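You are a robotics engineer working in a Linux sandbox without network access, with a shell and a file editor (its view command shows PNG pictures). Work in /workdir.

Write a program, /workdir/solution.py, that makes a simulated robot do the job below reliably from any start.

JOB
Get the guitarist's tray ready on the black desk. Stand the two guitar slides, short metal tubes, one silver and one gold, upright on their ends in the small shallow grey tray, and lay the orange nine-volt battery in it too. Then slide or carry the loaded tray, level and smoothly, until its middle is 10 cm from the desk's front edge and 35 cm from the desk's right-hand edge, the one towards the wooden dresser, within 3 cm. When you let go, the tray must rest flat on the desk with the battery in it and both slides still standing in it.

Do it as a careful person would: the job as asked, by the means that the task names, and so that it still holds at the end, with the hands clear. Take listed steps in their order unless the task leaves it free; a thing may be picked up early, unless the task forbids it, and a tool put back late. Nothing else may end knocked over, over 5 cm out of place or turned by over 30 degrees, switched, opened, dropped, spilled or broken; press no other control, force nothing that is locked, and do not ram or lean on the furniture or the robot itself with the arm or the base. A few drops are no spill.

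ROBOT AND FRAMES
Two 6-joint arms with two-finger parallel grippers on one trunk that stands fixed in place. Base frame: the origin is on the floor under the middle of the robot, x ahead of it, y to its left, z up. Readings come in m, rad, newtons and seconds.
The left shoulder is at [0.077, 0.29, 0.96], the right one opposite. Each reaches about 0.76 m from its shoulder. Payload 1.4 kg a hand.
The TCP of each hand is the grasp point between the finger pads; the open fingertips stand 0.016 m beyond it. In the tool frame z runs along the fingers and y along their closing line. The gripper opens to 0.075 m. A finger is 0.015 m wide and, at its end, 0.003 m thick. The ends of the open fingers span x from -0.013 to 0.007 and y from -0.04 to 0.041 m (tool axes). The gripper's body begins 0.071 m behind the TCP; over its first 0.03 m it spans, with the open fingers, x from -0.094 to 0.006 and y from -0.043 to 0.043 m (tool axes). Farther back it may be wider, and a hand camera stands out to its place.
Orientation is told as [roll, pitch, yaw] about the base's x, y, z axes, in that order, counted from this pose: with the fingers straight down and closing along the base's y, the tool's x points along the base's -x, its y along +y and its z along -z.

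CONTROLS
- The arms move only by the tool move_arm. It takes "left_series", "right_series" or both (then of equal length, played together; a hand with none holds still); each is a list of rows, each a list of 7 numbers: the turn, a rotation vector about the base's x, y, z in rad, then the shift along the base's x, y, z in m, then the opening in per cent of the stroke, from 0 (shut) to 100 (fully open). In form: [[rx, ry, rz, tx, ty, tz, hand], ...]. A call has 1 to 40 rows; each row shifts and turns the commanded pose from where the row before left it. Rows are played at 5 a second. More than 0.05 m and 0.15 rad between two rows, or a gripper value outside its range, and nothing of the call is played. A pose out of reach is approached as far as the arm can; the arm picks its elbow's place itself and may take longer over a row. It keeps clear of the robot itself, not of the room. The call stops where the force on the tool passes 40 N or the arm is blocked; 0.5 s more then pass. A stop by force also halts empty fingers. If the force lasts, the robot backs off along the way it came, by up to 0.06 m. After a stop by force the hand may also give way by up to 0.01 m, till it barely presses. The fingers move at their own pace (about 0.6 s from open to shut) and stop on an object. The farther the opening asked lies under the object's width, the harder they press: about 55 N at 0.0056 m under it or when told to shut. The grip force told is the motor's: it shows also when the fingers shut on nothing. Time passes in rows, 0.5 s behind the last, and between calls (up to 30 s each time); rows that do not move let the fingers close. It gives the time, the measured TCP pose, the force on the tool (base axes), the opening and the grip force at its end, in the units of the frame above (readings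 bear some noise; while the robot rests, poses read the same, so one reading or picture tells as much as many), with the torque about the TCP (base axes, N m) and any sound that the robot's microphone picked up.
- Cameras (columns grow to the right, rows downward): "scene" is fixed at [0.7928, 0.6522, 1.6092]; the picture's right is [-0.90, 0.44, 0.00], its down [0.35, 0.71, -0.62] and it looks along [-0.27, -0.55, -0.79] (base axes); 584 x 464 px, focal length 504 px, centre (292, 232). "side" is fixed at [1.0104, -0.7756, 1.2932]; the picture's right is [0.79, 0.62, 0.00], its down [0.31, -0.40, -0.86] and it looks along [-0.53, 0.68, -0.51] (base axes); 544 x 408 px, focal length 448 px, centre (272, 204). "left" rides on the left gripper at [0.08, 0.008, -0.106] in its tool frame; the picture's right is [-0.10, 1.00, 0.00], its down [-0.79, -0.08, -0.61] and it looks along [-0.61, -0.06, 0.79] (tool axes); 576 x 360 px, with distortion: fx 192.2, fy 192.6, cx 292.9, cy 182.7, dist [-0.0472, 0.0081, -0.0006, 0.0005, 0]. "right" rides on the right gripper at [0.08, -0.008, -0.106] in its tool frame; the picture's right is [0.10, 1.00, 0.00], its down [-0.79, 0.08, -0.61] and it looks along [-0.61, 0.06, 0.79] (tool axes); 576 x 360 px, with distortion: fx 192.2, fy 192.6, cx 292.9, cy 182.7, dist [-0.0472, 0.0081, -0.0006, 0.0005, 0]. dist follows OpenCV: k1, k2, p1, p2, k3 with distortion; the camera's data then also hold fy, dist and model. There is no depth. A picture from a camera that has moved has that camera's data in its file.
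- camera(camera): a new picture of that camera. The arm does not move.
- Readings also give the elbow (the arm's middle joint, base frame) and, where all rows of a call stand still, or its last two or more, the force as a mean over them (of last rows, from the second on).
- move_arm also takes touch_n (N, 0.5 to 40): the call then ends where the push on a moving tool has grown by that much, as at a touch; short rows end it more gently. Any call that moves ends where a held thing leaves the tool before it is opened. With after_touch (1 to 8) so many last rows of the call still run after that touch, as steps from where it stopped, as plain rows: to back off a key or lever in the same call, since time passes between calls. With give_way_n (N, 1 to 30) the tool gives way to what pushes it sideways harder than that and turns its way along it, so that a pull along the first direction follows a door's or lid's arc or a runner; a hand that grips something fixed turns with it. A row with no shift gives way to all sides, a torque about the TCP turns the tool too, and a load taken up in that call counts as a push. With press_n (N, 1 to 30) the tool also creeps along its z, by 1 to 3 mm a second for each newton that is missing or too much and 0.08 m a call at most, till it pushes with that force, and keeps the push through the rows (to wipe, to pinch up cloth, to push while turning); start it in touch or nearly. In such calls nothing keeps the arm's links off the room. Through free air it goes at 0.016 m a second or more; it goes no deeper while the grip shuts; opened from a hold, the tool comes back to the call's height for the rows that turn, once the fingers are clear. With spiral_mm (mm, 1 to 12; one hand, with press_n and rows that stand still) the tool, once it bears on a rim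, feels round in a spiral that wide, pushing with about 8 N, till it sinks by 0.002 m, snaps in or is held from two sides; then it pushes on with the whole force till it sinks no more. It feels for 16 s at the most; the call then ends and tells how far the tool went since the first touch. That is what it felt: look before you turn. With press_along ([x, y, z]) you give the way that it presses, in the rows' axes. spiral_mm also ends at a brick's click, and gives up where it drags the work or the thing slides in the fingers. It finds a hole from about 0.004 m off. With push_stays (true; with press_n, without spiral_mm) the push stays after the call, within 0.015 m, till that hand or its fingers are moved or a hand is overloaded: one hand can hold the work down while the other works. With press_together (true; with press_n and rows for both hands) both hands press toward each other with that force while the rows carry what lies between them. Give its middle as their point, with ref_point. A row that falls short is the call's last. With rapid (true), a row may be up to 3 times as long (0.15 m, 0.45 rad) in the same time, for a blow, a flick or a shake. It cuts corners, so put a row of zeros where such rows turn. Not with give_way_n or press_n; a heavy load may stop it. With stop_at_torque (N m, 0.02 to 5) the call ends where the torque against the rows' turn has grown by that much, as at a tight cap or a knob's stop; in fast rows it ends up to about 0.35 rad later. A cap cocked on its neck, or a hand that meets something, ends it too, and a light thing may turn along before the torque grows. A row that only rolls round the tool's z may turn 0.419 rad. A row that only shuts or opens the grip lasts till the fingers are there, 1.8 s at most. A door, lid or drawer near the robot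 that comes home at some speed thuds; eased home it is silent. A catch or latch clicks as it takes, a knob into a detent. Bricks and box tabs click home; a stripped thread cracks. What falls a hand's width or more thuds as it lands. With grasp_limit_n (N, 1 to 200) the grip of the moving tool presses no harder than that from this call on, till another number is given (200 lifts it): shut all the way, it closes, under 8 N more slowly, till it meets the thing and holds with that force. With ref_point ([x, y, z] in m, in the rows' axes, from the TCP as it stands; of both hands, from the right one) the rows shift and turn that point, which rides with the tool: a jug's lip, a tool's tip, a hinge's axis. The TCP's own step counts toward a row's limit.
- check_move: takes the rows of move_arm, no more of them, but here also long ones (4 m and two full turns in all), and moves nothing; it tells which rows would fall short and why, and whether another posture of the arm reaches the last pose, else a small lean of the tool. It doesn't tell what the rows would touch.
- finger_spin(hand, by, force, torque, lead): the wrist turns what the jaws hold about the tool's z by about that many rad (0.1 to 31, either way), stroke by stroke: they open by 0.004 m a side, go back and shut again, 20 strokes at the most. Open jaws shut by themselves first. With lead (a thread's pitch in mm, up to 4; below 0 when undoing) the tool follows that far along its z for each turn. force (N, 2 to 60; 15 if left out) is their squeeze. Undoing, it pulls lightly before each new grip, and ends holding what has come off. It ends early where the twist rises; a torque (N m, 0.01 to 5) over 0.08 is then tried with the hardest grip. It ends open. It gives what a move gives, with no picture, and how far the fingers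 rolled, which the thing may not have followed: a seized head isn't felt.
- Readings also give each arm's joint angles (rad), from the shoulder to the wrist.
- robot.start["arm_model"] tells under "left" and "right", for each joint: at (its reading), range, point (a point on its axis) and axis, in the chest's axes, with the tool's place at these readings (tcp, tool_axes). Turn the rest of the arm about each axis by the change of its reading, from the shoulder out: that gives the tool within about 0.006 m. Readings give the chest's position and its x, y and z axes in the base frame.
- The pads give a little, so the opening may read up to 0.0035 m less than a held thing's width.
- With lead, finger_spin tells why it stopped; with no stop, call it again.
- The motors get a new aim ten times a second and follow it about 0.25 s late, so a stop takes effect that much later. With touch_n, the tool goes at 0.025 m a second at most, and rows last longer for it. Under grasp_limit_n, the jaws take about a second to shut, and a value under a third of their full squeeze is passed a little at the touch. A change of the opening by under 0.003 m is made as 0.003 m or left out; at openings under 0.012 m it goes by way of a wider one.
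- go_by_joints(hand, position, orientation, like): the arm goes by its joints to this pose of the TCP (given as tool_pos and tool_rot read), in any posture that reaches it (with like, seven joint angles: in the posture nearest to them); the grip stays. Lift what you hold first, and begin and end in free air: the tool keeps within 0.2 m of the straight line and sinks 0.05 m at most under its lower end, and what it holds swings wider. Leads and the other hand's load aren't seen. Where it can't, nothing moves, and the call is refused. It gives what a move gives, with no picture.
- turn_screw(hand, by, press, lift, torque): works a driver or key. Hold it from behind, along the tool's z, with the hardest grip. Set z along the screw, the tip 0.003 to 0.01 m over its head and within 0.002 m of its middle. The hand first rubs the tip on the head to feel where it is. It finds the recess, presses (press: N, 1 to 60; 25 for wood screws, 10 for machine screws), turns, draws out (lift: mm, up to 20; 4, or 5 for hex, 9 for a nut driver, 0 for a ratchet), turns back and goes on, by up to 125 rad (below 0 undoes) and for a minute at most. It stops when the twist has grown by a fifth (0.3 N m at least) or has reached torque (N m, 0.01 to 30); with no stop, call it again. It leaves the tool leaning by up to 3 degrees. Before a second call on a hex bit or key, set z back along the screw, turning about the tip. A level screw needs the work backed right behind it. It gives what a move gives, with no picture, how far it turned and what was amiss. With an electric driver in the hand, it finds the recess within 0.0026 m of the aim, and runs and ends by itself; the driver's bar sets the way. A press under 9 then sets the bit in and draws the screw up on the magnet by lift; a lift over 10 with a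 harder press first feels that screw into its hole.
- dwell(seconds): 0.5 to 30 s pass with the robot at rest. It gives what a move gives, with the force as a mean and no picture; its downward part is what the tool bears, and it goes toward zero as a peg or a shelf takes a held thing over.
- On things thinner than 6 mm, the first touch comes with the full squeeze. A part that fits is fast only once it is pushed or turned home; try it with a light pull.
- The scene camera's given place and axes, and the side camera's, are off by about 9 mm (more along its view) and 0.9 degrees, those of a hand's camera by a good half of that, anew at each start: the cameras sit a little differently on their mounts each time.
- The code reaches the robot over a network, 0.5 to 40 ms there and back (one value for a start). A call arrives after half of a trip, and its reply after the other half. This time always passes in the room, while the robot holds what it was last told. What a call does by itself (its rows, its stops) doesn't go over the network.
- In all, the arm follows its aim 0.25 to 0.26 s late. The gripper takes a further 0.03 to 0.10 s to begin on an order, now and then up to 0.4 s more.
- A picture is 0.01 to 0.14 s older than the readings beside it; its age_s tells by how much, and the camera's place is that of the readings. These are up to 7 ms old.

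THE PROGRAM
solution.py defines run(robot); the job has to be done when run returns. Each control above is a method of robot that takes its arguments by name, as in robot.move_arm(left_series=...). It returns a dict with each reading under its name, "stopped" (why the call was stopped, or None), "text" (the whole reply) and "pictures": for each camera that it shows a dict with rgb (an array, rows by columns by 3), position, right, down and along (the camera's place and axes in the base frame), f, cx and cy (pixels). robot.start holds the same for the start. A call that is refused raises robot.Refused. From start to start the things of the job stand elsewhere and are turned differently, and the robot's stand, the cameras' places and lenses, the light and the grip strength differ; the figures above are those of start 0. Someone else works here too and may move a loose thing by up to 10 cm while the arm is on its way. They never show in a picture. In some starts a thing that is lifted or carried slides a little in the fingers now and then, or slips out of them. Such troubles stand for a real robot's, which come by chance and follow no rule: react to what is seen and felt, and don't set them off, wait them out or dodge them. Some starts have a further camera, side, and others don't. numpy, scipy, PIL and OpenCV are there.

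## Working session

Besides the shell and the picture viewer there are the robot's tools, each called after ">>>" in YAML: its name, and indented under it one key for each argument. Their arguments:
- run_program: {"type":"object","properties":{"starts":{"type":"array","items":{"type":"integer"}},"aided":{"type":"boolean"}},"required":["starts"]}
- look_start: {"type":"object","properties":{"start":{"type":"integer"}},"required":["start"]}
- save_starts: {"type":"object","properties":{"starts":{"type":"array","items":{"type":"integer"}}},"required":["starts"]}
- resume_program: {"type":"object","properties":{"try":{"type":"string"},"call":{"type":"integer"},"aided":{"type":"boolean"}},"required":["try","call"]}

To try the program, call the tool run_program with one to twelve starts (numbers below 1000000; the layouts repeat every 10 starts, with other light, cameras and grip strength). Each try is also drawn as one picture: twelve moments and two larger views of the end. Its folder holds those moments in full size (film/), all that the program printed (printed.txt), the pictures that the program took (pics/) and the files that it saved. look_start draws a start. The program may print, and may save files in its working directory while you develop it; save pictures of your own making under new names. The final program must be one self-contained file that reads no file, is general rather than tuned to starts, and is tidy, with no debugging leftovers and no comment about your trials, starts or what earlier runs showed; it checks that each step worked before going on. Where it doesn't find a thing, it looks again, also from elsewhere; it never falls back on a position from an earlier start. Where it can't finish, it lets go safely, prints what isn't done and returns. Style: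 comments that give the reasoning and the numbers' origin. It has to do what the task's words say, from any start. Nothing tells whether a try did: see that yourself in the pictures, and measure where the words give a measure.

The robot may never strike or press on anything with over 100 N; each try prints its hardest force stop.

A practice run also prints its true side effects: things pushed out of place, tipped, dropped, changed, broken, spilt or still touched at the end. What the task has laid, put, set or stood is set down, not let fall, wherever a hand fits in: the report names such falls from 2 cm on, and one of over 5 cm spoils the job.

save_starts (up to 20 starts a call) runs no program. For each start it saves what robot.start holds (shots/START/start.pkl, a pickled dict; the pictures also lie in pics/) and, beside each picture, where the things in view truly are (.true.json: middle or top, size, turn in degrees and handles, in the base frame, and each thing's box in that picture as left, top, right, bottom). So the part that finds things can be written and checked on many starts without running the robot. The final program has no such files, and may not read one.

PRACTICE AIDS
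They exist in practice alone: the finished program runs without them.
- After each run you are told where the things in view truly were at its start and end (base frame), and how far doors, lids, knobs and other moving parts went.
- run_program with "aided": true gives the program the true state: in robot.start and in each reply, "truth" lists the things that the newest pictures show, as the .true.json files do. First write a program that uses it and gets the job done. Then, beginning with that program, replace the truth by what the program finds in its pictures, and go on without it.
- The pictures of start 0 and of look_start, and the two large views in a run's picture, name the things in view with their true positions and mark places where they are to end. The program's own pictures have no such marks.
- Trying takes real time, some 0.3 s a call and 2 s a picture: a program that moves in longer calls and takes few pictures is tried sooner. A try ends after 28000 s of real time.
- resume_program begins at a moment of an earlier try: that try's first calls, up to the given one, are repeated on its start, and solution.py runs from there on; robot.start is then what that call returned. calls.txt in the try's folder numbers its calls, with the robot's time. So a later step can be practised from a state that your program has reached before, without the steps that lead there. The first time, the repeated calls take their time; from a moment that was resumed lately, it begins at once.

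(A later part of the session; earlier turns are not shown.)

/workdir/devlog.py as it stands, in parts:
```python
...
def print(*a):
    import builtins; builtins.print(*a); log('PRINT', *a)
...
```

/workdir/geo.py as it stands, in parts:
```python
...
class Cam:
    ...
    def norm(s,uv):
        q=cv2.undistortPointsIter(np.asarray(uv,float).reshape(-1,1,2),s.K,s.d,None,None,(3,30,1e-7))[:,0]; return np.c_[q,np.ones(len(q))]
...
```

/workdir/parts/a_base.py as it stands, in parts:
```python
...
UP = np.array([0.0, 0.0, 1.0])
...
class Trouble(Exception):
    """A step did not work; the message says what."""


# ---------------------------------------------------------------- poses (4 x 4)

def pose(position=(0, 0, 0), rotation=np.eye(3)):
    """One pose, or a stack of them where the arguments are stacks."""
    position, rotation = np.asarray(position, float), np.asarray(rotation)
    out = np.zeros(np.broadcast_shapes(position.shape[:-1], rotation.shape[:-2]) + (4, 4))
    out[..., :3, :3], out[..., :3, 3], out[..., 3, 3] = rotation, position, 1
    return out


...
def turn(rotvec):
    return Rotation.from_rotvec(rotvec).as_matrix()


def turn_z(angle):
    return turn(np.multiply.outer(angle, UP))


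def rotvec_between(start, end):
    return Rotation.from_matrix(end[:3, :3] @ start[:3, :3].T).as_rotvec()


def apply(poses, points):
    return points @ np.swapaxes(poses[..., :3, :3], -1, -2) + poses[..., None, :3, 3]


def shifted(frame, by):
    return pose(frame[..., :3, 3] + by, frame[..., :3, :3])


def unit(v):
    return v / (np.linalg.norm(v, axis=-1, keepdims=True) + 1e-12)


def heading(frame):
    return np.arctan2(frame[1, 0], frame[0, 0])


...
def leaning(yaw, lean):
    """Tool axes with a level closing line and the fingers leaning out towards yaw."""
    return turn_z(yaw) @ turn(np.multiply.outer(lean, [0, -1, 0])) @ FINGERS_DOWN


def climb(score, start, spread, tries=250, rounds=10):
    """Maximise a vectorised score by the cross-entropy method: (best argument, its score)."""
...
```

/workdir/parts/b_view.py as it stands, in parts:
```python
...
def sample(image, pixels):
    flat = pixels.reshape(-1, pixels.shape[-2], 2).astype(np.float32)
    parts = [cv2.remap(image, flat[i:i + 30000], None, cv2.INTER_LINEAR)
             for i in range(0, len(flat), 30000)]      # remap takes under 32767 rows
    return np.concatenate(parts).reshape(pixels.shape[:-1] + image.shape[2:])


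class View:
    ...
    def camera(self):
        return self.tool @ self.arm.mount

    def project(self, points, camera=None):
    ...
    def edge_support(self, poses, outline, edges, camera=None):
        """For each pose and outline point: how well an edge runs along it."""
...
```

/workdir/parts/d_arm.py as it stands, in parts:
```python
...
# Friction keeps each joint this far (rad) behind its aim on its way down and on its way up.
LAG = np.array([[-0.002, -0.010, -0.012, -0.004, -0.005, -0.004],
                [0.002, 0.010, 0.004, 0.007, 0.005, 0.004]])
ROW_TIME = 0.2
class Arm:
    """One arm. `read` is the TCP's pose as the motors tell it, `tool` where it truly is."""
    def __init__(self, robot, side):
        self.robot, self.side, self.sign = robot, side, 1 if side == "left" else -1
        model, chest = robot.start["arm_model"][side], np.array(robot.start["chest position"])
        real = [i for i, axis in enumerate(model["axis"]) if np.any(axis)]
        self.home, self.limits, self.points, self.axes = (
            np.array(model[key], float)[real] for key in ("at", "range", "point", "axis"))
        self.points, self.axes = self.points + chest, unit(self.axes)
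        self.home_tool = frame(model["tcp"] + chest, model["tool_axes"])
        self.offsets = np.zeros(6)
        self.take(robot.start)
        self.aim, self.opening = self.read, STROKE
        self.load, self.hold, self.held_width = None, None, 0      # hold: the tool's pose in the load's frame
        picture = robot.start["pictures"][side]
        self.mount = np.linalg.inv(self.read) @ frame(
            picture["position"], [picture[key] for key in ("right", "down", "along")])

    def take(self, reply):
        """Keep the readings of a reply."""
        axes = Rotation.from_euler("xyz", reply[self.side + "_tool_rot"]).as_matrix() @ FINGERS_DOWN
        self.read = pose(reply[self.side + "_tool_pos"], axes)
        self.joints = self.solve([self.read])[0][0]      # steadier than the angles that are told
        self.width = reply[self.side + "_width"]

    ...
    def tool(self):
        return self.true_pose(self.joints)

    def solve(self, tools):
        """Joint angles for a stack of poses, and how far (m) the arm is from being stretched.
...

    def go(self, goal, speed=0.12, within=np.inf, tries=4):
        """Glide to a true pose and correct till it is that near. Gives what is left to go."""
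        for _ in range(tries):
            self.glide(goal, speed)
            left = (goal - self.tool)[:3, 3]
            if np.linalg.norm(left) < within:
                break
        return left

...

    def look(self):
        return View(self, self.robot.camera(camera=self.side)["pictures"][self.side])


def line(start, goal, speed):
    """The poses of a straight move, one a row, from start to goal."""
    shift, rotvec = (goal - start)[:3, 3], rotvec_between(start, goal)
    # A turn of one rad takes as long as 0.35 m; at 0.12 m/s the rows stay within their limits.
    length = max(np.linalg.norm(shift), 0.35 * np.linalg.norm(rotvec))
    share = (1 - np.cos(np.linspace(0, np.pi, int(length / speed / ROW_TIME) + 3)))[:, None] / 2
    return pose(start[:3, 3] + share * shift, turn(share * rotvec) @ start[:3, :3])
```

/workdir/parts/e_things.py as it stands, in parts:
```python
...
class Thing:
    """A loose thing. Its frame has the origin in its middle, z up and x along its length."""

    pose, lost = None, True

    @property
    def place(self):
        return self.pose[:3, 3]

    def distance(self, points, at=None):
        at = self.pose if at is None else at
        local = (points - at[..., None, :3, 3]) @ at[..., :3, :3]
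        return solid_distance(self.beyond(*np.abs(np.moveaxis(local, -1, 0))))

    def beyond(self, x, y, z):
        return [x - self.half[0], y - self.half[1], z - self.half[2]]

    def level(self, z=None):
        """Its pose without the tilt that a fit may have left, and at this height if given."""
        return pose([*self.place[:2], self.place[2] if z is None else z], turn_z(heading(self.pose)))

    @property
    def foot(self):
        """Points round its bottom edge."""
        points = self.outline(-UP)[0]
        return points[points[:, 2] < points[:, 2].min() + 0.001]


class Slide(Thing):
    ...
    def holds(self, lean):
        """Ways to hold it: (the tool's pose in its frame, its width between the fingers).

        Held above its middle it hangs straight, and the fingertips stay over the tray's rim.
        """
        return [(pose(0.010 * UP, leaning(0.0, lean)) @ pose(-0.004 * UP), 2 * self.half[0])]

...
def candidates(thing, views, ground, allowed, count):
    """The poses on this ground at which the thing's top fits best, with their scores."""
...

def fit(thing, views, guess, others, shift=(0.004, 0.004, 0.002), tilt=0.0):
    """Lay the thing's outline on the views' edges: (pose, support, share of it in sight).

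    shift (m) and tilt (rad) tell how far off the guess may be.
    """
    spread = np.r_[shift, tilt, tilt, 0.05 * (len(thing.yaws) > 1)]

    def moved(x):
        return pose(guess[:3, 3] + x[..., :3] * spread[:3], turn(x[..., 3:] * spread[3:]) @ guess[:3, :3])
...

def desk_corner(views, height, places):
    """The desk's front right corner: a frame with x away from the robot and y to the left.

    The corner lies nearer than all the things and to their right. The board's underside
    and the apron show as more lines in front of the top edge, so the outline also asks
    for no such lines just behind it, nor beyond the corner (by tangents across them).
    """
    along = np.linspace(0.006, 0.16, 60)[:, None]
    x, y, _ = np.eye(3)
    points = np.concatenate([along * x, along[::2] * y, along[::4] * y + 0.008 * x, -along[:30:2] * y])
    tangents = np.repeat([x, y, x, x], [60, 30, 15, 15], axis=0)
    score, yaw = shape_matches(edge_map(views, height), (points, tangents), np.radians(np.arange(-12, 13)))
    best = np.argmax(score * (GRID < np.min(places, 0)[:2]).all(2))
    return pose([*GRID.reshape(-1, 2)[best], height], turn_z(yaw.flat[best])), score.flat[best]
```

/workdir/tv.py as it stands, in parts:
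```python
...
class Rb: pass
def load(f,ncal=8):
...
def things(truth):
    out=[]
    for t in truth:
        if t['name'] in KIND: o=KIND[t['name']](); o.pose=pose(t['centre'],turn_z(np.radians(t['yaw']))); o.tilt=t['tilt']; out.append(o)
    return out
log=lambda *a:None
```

```bash
cd /workdir && cat > t9.py <<'EOF'
# lag data: per call, joint step and aim-actual
from tv import *
rows=[]
runs=sorted(glob.glob('runs/009_start*'))+glob.glob('runs/008_start[08]')+['runs/007_start3']
for i,d in enumerate(runs):
    S,lg=pickle.load(open(d+'/log.pkl','rb')); rb=Rb(); rb.start=S
    arms={h:Arm(rb,h) for h in('left','right')}
    for n,(name,k,r) in enumerate(lg,1):
        if name!='move_arm': continue
        h='left' if 'left_series' in k else 'right'; a=arms[h]; q0=a.joints; A=[a.aim]
        for row in k[h+'_series']: A.append(pose(A[-1][:3,3]+row[3:6],turn(row[:3])@A[-1][:3,:3]))
        QA=a.solve(A)[0]; z0=a.read[2,3]; a.take(r); a.aim=A[-1]
        rows.append(dict(run=i,n=n,h=h,q0=q0,q=a.joints,QA=QA,z=a.read[2,3],dz=a.read[2,3]-z0,F=r[h+'_force'],p=a.read[:3,3]))
pickle.dump(rows,open('tmp/lag.pkl','wb'))
np.set_printoptions(precision=1,linewidth=200)
for j in range(6):
  for sgn in(-1,1):
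    out=[]
    for i in range(len(runs)):
      for h in('left','right'):
        v=[1e3*(r['QA'][-1,j]-r['q'][j]) for r in rows if r['run']==i and r['h']==h and sgn*(r['q'][j]-r['q0'][j])>0.003 and sgn*(r['QA'][-1,j]-r['QA'][max(-4,-len(r['QA'])),j])>0 and len(r['QA'])<=5]
        if len(v)>3: out.append((np.median(v),np.std(v)))
    out=np.array(out); print(j,sgn,'LAG',1e3*LAG[(sgn+1)//2,j],'medians',out[:,0].round().astype(int),'sd %.1f'%np.median(out[:,1]))
r8=[i for i,d in enumerate(runs) if d.endswith('008_start8')][0]
for r in rows:
    if r['run']==r8 and 126<=r['n']<=134: print(r['n'],'step',1e3*(r['q']-r['q0']),'aimstep',1e3*(r['QA'][-1]-r['QA'][0]),'lag',1e3*(r['QA'][-1]-r['q']))
EOF
python3 t9.py
```

```text
0 -1 LAG -2.0 medians [-11  -2  -5  -4  -1  -5  -4] sd 2.5
0 1 LAG 2.0 medians [5 2 3 3 5 3 3 0 1] sd 2.0
1 -1 LAG -10.0 medians [-19 -17 -18 -21 -12 -17 -21 -21 -14 -17 -16 -20 -20 -21 -20] sd 5.4
1 1 LAG 10.0 medians [12 14 13 10  9  9  8  9 10 11 12 12  8  9 13 14] sd 3.9
2 -1 LAG -12.0 medians [ -9  -6 -12  -6 -14  -7  -8  -2  -6  -3 -10  -8 -10  -8  -4 -10 -10 -12] sd 6.1
2 1 LAG 4.0 medians [-1 12  4 -2 10 18 -2 10  7  7  0  2  1  7  1 -2] sd 6.0
3 -1 LAG -4.0 medians [ -6  -7  -4  -3 -12  -9  -8  -9  -3  -7  -8  -1  -7  -2 -17  -3  -4] sd 6.9
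3 1 LAG 7.0 medians [ 2  2  1  3  0  6  0  1 -3 -2  1  3  3 -3  1 -1  2  6 10] sd 6.1
4 -1 LAG -5.0 medians [-3 -6 -6 -6 -5  0 -2 -3  0 -6 -5] sd 2.4
4 1 LAG 5.0 medians [5 6 1 3 8 7 1 3 5 3 3] sd 3.2
5 -1 LAG -4.0 medians [-4 -5 -5 -3 -3 -5 -1 -3 -3  1 -3 -5 -4] sd 2.6
5 1 LAG 4.0 medians [3 0 1 2 3 3 3 4 4 1 3 5] sd 2.4
126 step [-1.5 -3.6 -6.3 11.4 -9.  -1.6] aimstep [ -1.6 -24.5 -10.6   3.1  -3.   -1.3] lag [  0.2 -15.4  -3.9 -12.4   0.5   1.7]
127 step [-2.5  3.  -4.1 -2.2 12.4  0.8] aimstep [ 0.6 -5.   6.6 -8.8  9.8  1.3] lag [  3.3 -23.4   6.8 -19.1  -2.1   2.2]
129 step [   3.8   46.5 -110.1   54.7  -12.4   -1.4] aimstep [   4.2   78.9 -128.2   80.   -11.9   -5.9] lag [  3.7   8.9 -11.4   6.1  -1.6  -2.2]
131 step [  8.5   2.5  41.3 -15.6  18.3  11.1] aimstep [  8.8 -33.9  49.2 -29.6  22.   17.7] lag [  3.9 -27.5  -3.5  -7.9   2.1   4.4]
132 step [  1.6 -10.8 -15.8   0.2  -2.6   3.5] aimstep [  0.5 -12.8 -15.1  -3.6  -6.3   0.4] lag [  2.8 -29.5  -2.7 -11.7  -1.6   1.2]
133 step [ 0.9 -8.1  3.9 -3.8  1.3 -0.1] aimstep [-2.1 -4.6 14.9 -3.6 -0.5 -5.9] lag [ -0.2 -25.9   8.3 -11.5  -3.4  -4.5]
134 step [-2.1  0.4 10.8 -4.5 -6.1 -3.4] aimstep [-2.7 11.3  4.1 -0.3 -2.1 -3. ] lag [ -0.8 -15.1   1.7  -7.2   0.7  -4.2]
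```

```bash
cd /workdir && cat > t10.py <<'EOF'
import pickle,numpy as np
rows=pickle.load(open('tmp/lag.pkl','rb')); np.set_printoptions(precision=1,linewidth=200,suppress=True)
for j in (1,2,3):
  for sgn in(-1,1):
    s=''
    for lo,hi in((.002,.006),(.006,.015),(.015,.04),(.04,.15),(.15,9)):
        v=[1e3*(r['QA'][-1,j]-r['q'][j]) for r in rows if r['z']<0.87 and lo<sgn*(r['q'][j]-r['q0'][j])<hi and sgn*(r['QA'][-1,j]-r['QA'][max(-4,-len(r['QA'])),j])>0]
        if v: s+=' | n%3d %5.1f sd %4.1f'%(len(v),np.median(v),np.std(v))
    print(j,'%2d'%sgn,s)
  v=[1e3*(r['QA'][-1,j]-r['q'][j]) for r in rows if r['z']<0.87 and abs(r['q'][j]-r['q0'][j])<0.002]
  print('   stuck',len(v),np.percentile(v,[2,10,50,90,98]))
# coupling: lag vs other joints' lag
L=np.array([r['QA'][-1]-r['q'] for r in rows if r['z']<0.87])*1e3; print(np.corrcoef(L.T).round(1)[1:4,1:4])
# vertical miss of short calls
for nm,sel in(('short',lambda r:len(r['QA'])<=4),('mid',lambda r:4<len(r['QA'])<=8)):
    print(nm,np.percentile([1e3*r['dz'] for r in rows if r['z']<0.87 and sel(r)],[0,1,5,50,95,99,100]))
EOF
python3 t10.py
```

```text
1 -1  | n 67 -15.2 sd  8.1 | n 49 -20.6 sd  5.4 | n 30 -19.1 sd  5.4 | n 54 -16.1 sd  3.9 | n 21 -18.4 sd  4.6
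1  1  | n 85  11.6 sd  8.1 | n 83  12.2 sd  7.2 | n 60  11.1 sd  4.6 | n 40  11.8 sd  3.3 | n 59  13.3 sd  5.0
   stuck 310 [-24.5 -15.1   1.9  17.3  50.7]
2 -1  | n 52  -9.7 sd  6.6 | n 91  -9.3 sd  6.7 | n105  -8.7 sd  8.6 | n 71  -8.8 sd  8.1 | n 44 -14.9 sd  8.9
2  1  | n 63   5.4 sd  9.3 | n 82   5.0 sd  8.7 | n 87   1.4 sd  7.8 | n 50   3.4 sd  6.9 | n 27   3.0 sd  7.2
   stuck 151 [-17.8 -13.4  -0.2  15.9  31.1]
3 -1  | n 68  -7.7 sd  8.8 | n134  -6.5 sd  9.3 | n 72  -6.7 sd 10.6 | n 72  -5.3 sd  6.5 | n 35  -6.4 sd  6.2
3  1  | n 51   5.4 sd  6.8 | n 78   0.5 sd  5.5 | n 48   1.0 sd  7.4 | n 83   6.1 sd  6.8 | n 16   1.0 sd  9.1
   stuck 139 [-25.4 -16.7  -2.5   9.1  14.7]
[[ 1.   0.1 -0. ]
 [ 0.1  1.  -0.6]
 [-0.  -0.6  1. ]]
short [-15.5  -8.7  -5.2  -0.1   6.1  10.2  13.3]
mid [-45.1 -43.2 -41.9  -0.4  40.4  41.6  58.7]
```

```bash
cd /workdir && for r in runs/009_start* runs/008_start[08] runs/007_start3; do python3 - $r <<'EOF'
import sys,pickle,re
d=sys.argv[1]; S,_=pickle.load(open(d+'/log.pkl','rb')); t=[t for t in S['truth'] if t['name']=='desk top'][0]; top=t.get('top') or t['centre']
L=open(d+'/dev.txt').read().split('\n')
print(d[-7:],'true corner %.3f %.3f'%(top[0]-0.088,top[1]-0.57),L[2][9:],'|',' '.join(l.split(')')[0].split(' ',4)[-1]+')' for l in L[:2]),'|',[l.split()[-2] for l in L[3:7]])
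EOF
done
cat > t11.py <<'EOF'
from tv import *
arms,V,S=load('runs/008_start0/log.pkl'); v=[v for v in V['right'] if v.n==161][0]; T=things(v.truth); tr=[t for t in T if isinstance(t,Tray)][0]
print(tr.place*1e3)
for g,s in candidates(tr,[v],0.756,1,5):
    print(g[:3,3]*1e3,np.degrees(heading(g)),'%.2f'%s,[np.round(x,2).tolist() for x in fit(tr,[v],g,[])[1:]],[np.round(x,2).tolist() for x in fit(tr,[v],g,[t for t in T if t is not tr])[1:]])
EOF
python3 t11.py
```

```text
_start1 true corner 0.407 -0.635 desk [ 0.412 -0.634  0.752] 0.0 0.61 | 1.25 (624, 1416) 1.10 (918, 1743) | ['1.06', '1.42', '1.28', '1.12']
_start2 true corner 0.407 -0.635 desk [ 0.408 -0.63   0.757] 0.0 0.72 | 1.19 (711, 1566) 1.11 (914, 1717) | ['1.07', '1.43', '1.24', '1.34']
_start4 true corner 0.407 -0.585 desk [ 0.406 -0.584  0.754] 0.0 0.76 | 1.04 (1119, 2002) 1.10 (879, 1564) | ['1.03', '1.13', '1.03', '1.17']
_start5 true corner 0.407 -0.685 desk [ 0.41  -0.686  0.756] 0.0 0.61 | 1.37 (691, 1462) 1.01 (776, 1510) | ['1.00', '1.58', '1.57', '1.54']
_start6 true corner 0.407 -0.585 desk [ 0.408 -0.586  0.754] 0.0 0.86 | 1.17 (657, 1488) 1.12 (646, 1287) | ['0.93', '1.44', '1.35', '1.39']
_start7 true corner 0.407 -0.635 desk [ 0.412 -0.628  0.759] 1.0 0.66 | 1.26 (648, 1394) 1.08 (700, 1401) | ['0.99', '1.51', '1.47', '1.62']
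_start9 true corner 0.407 -0.585 desk [ 0.412 -0.588  0.756] 0.0 0.74 | 1.04 (947, 1911) 1.13 (588, 1185) | ['1.06', '1.30', '1.13', '1.12']
_start0 true corner 0.457 -0.585 desk [ 0.464 -0.594  0.754] 1.0 0.82 | 1.13 (1024, 1777) 1.10 (769, 1472) | ['1.09', '1.10', '0.97', '1.27']
_start8 true corner 0.407 -0.685 desk [ 0.406 -0.684  0.756] 0.0 0.60 | 1.18 (761, 1561) 1.18 (720, 1494) | ['1.23', '1.35', '1.27', '1.33']
[ 555. -169.  767.]
[ 558. -170.  763.] 89.99999999999999 0.60 [0.5699999928474426, 0.9800000190734863] [0.75, 0.7599999904632568]
[ 570. -194.  763.] 170.0 0.59 [0.46000000834465027, 0.9900000095367432] [0.44999998807907104, 0.699999988079071]
[ 544. -170.  763.] 95.0 0.58 [0.47999998927116394, 1.0] [0.6499999761581421, 0.8199999928474426]
[556.   4. 763.] 89.99999999999999 0.49 [0.3199999928474426, 1.0] [0.3199999928474426, 1.0]
[654.  86. 763.] 0.0 0.46 [0.699999988079071, 1.0] [0.699999988079071, 1.0]Traceback (most recent call last):
  File "<stdin>", line 3, in <module>
FileNotFoundError: [Errno 2] No such file or directory: 'runs/007_start3/dev.txt'
```

```bash
cd /workdir && cp -r parts parts_v1 && python3 - <<'EOF'
import re
def sub(f,a,b):
    s=open(f).read(); assert s.count(a)==1,(f,a,s.count(a)); open(f,'w').write(s.replace(a,b))
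f='parts/a_base.py'
sub(f,'''    """A step did not work; the message says what."""
''','''    """A step did not work; the message says what."""


class Changed(Trouble):
    """A picture shows that things no longer stand as they did when the step was planned."""
''')
f='parts/d_arm.py'
sub(f,'''LAG = np.array([[-0.002, -0.010, -0.012, -0.004, -0.005, -0.004],
                [0.002, 0.010, 0.004, 0.007, 0.005, 0.004]])''','''LAG = np.array([[-0.003, -0.017, -0.010, -0.006, -0.005, -0.004],
                [0.003, 0.012, 0.004, 0.004, 0.005, 0.004]])''')
sub(f,"speed=0.12, within","speed=0.1, within")
sub(f,"at 0.12 m/s the rows","at 0.1 m/s the rows")
sub(f,'''        self.load, self.hold, self.held_width = None, None, 0      # hold: the tool's pose in the load's frame
''','''        self.load, self.held_width = None, 0
        self.hold = None                 # the tool's pose in the load's frame
        self.ground = None               # the desk's height as this arm has lately seen it
''')
sub(f,'''    def look(self):
''','''    def holds_load(self):
        """The pads give by up to 3.5 mm; fingers that are much closer than that are empty."""
        return self.load is not None and self.width > max(self.held_width - 0.006, 0.001)

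    def look(self):
''')
f='parts/e_things.py'
sub(f,'''    pose, lost = None, True
''','''    pose = np.eye(4)
    lost = True          # it is not at its pose
    seen = False         # a picture has shown it at its pose since it was last handled
    passed_on = False
''')
sub(f,"return [(pose(0.010 * UP, leaning(0.0, lean))","return [(pose(0.005 * UP, leaning(0.0, lean))")
s=open(f).read()
a=s.index('def fit(thing'); b=s.index('def desk_corner')
s=s[:a]+'''def in_sight(thing, at, view, others):
    """The thing's outline at this pose, and for each point 1 if nothing hides it from the view."""
    eye = view.camera[:3, 3]
    outline = thing.outline(apply(np.linalg.inv(at), eye[None])[0])
    points = apply(at, outline[0])
    rays = points + unit(eye - points) * np.arange(0.002, 0.09, 0.002)[:, None, None]
    clear = np.ones(len(points), bool)
    for other in others:
        clear &= other.distance(rays).min(0) > 0
    return outline, clear * sample(view.free, view.project(points[None]))[0]


def fit(thing, views, guess, others, shift=(0.004, 0.004, 0.002), spin=(0, 0, 0.05)):
    """Lay the thing's outline on the views' edges: (pose, support, share of it in sight).

    shift (m) and spin (rad) tell how far off the guess may be, along and about the hand's
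    heading, its closing line and the vertical.
    """
    axes = turn_z(heading(views[0].tool))
    shifts, spins = (axes * shift).T, (axes * spin).T * [1, 1, len(thing.yaws) > 1]

    def moved(x):
        return pose(guess[:3, 3] + x[..., :3] @ shifts, turn(x[..., 3:] @ spins) @ guess[:3, :3])

    x = np.zeros(6)
    for field, step, tries, rounds in (("soft_edges", 1, 600, 4), ("edges", 0.4, 300, 8)):
        seen = [(view, *in_sight(thing, moved(x), view, others)) for view in views]
        total = sum(weight.sum() for _, _, weight in seen) + 1e-6

        def support(batch):
            return sum(view.edge_support(moved(batch), outline, getattr(view, field)) @ weight
                       for view, outline, weight in seen) / total

        x, _ = climb(lambda batch: support(batch) - 0.01 * (batch ** 2).sum(1), x, [step] * 6, tries, rounds)
    return moved(x), support(x[None])[0], max(weight.mean() for _, _, weight in seen)


'''+s[b:]
open(f,'w').write(s)
EOF
cat > t12.py <<'EOF'
# held fits: false slips and detection of simulated slips
from tv import *
import re
rows=[]; rng=np.random.default_rng(0)
for d in sorted(glob.glob('runs/009_start*'))+glob.glob('runs/008_start[08]'):
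    arms,V,S=load(d+'/log.pkl'); ns=[int(l[1:].split()[0]) for l in open(d+'/dev.txt') if '] held' in l]
    L={n:t for n,_,t in pickle.load(open(d+'/looks.pkl','rb'))}
    for v in V['left']+V['right']:
        if v.n not in ns: continue
        T=things(v.truth); t=min([t for t in T if not isinstance(t,Tray) and t.place[2]-t.half[2]>0.766],key=lambda t:np.linalg.norm(t.place-v.tool[:3,3]))
        est=min([p for k,p,_ in L[v.n] if k==t.name],key=lambda p:np.linalg.norm(p[:3,3]-t.place))
        if d.endswith('5'): est=shifted(est,-0.013*UP)
        O=[o for o in T if o is not t]
        for o in O: o.pose=shifted(o.pose,-0.003*UP)
        for slip in (0,0.006,0.012,0.02):
            g=shifted(est,slip*UP)
            near,s0,sh=fit(t,[v],g,O,(0.001,)*3,(0,0,0.01))
            far,s1,sh1=fit(t,[v],shifted(g,-0.008*UP),O,(0.003,0.001,0.008),(0,0.1,0.01))
            tilt=np.degrees(np.linalg.norm(rotvec_between(far,est)))
            rows.append((isinstance(t,Slide),slip,s0,s1,sh,sh1,1e3*np.linalg.norm((far-est)[:3,3]),tilt,int(d[-1]),v.n))
R=np.array(rows); np.save('tmp/t12.npy',R); np.set_printoptions(precision=2)
for k in(1,0):
  for slip in (0,0.006,0.012,0.02):
    m=R[(R[:,0]==k)&(R[:,1]==slip)&(R[:,4]>0.25)]; P=lambda x:np.percentile(x,[0,10,50,90,100])
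    print(k,slip,len(m),'gain',P(m[:,3]-m[:,2]),'s1',P(m[:,3])[:3],'err',P(m[:,6])[2:],'tilt',P(m[:,7])[2:])
EOF
time python3 t12.py
```

```text
1 0 59 gain [-0.05  0.    0.08  0.26  0.41] s1 [0.75 0.99 1.21] err [1.39 3.13 5.59] tilt [3.36 7.27 9.73]
1 0.006 59 gain [-0.21  0.02  0.22  0.76  0.96] s1 [0.7  0.99 1.21] err [ 1.33  3.16 12.91] tilt [3.09 6.84 8.33]
1 0.012 59 gain [-0.79  0.35  0.79  1.07  1.17] s1 [-0.01  0.98  1.21] err [ 1.35  3.95 19.38] tilt [2.72 6.68 8.13]
1 0.02 41 gain [0.28 0.48 0.94 1.19 1.33] s1 [0.88 1.02 1.18] err [1.09 3.02 9.94] tilt [2.77 7.3  8.1 ]
0 0 29 gain [-0.02  0.    0.03  0.14  0.25] s1 [1.05 1.13 1.43] err [1.18 4.68 6.07] tilt [ 0.87  6.61 13.22]
0 0.006 28 gain [-0.02  0.02  0.33  0.84  1.44] s1 [1.05 1.15 1.42] err [1.44 4.42 5.39] tilt [ 1.3   5.47 12.3 ]
0 0.012 30 gain [0.03 0.28 0.5  0.87 1.24] s1 [1.09 1.15 1.42] err [ 1.27  5.13 10.8 ] tilt [1.39 5.19 7.16]
0 0.02 30 gain [0.03 0.17 0.55 0.84 1.06] s1 [1.07 1.14 1.41] err [ 2.05  7.13 15.76] tilt [ 2.27  7.66 12.87]
real	0m23.087s
user	0m22.420s
sys	0m0.776s
```

```bash
cd /workdir && sed -i 's/far,s1,sh1=fit(t,\[v\],shifted(g,-0.008\*UP),O,(0.003,0.001,0.008),(0,0.1,0.01))/far,s1,sh1=max((fit(t,[v],shifted(g,-dz*UP),O,(0.0015,0.001,0.003),(0,0,0.01)) for dz in (0.006,0.012,0.018)),key=lambda f:f[1])/' t12.py && time python3 t12.py; python3 - <<'EOF'
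import numpy as np
R=np.load('/workdir/tmp/t12.npy'); np.set_printoptions(precision=2,suppress=True,linewidth=150)
print(R[(R[:,1]==0)&(R[:,3]-R[:,2]>0.12)&(R[:,4]>0.25)][:,2:])
print(R[(R[:,1]==0.012)&(R[:,3]-R[:,2]<0.2)&(R[:,4]>0.25)][:,[0,2,3,4,5,6,8,9]])
EOF
```

```text
1 0 59 gain [-0.01 -0.01 -0.    0.    0.05] s1 [0.72 0.87 1.11] err [0.14 0.89 3.56] tilt [0. 0. 0.]
1 0.006 59 gain [-0.2   0.    0.09  0.68  0.95] s1 [0.76 0.88 1.11] err [0.08 0.58 8.37] tilt [0. 0. 0.]
1 0.012 59 gain [0.03 0.15 0.73 0.97 1.17] s1 [0.76 0.9  1.11] err [ 0.12  0.82 11.14] tilt [0. 0. 0.]
1 0.02 41 gain [0.12 0.45 0.8  1.18 1.33] s1 [0.69 0.92 1.11] err [ 0.15  2.   10.42] tilt [0. 0. 0.]
0 0 29 gain [-0.02 -0.    0.    0.01  0.05] s1 [0.89 1.03 1.42] err [0.3  1.28 1.92] tilt [0.04 0.16 0.18]
0 0.006 28 gain [0.   0.01 0.22 0.79 1.23] s1 [0.89 1.02 1.42] err [0.21 1.28 1.5 ] tilt [0.03 0.11 0.27]
0 0.012 30 gain [0.13 0.29 0.44 0.84 1.24] s1 [0.89 1.03 1.42] err [0.38 1.25 1.77] tilt [0.03 0.12 0.2 ]
0 0.02 30 gain [0.01 0.28 0.56 0.79 1.06] s1 [0.91 1.04 1.42] err [0.43 1.25 1.73] tilt [0.04 0.15 0.21]
[]
[[  1.     0.6    0.76   0.44   0.64   0.02   1.    92.  ]
 [  1.     0.67   0.78   0.43   0.64   0.02   1.    97.  ]
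 [  1.     0.73   0.76   0.44   0.64   0.02   1.   105.  ]
 [  1.     0.76   0.96   0.45   0.58   0.02   1.    59.  ]
 [  1.     0.86   0.91   0.52   0.52  11.14   6.    55.  ]
 [  1.     0.79   0.88   0.52   0.6    0.05   6.    57.  ]
 [  1.     0.9    0.93   0.52   0.59   0.14   6.    59.  ]
 [  0.     1.49   1.64   0.32   0.35   1.1    8.   121.  ]
 [  1.     0.85   0.94   0.44   0.61   0.06   0.    58.  ]
 [  0.     1.06   1.2    0.33   0.08   0.45   0.   197.  ]]
real	0m40.092s
user	0m39.375s
sys	0m0.753s
```

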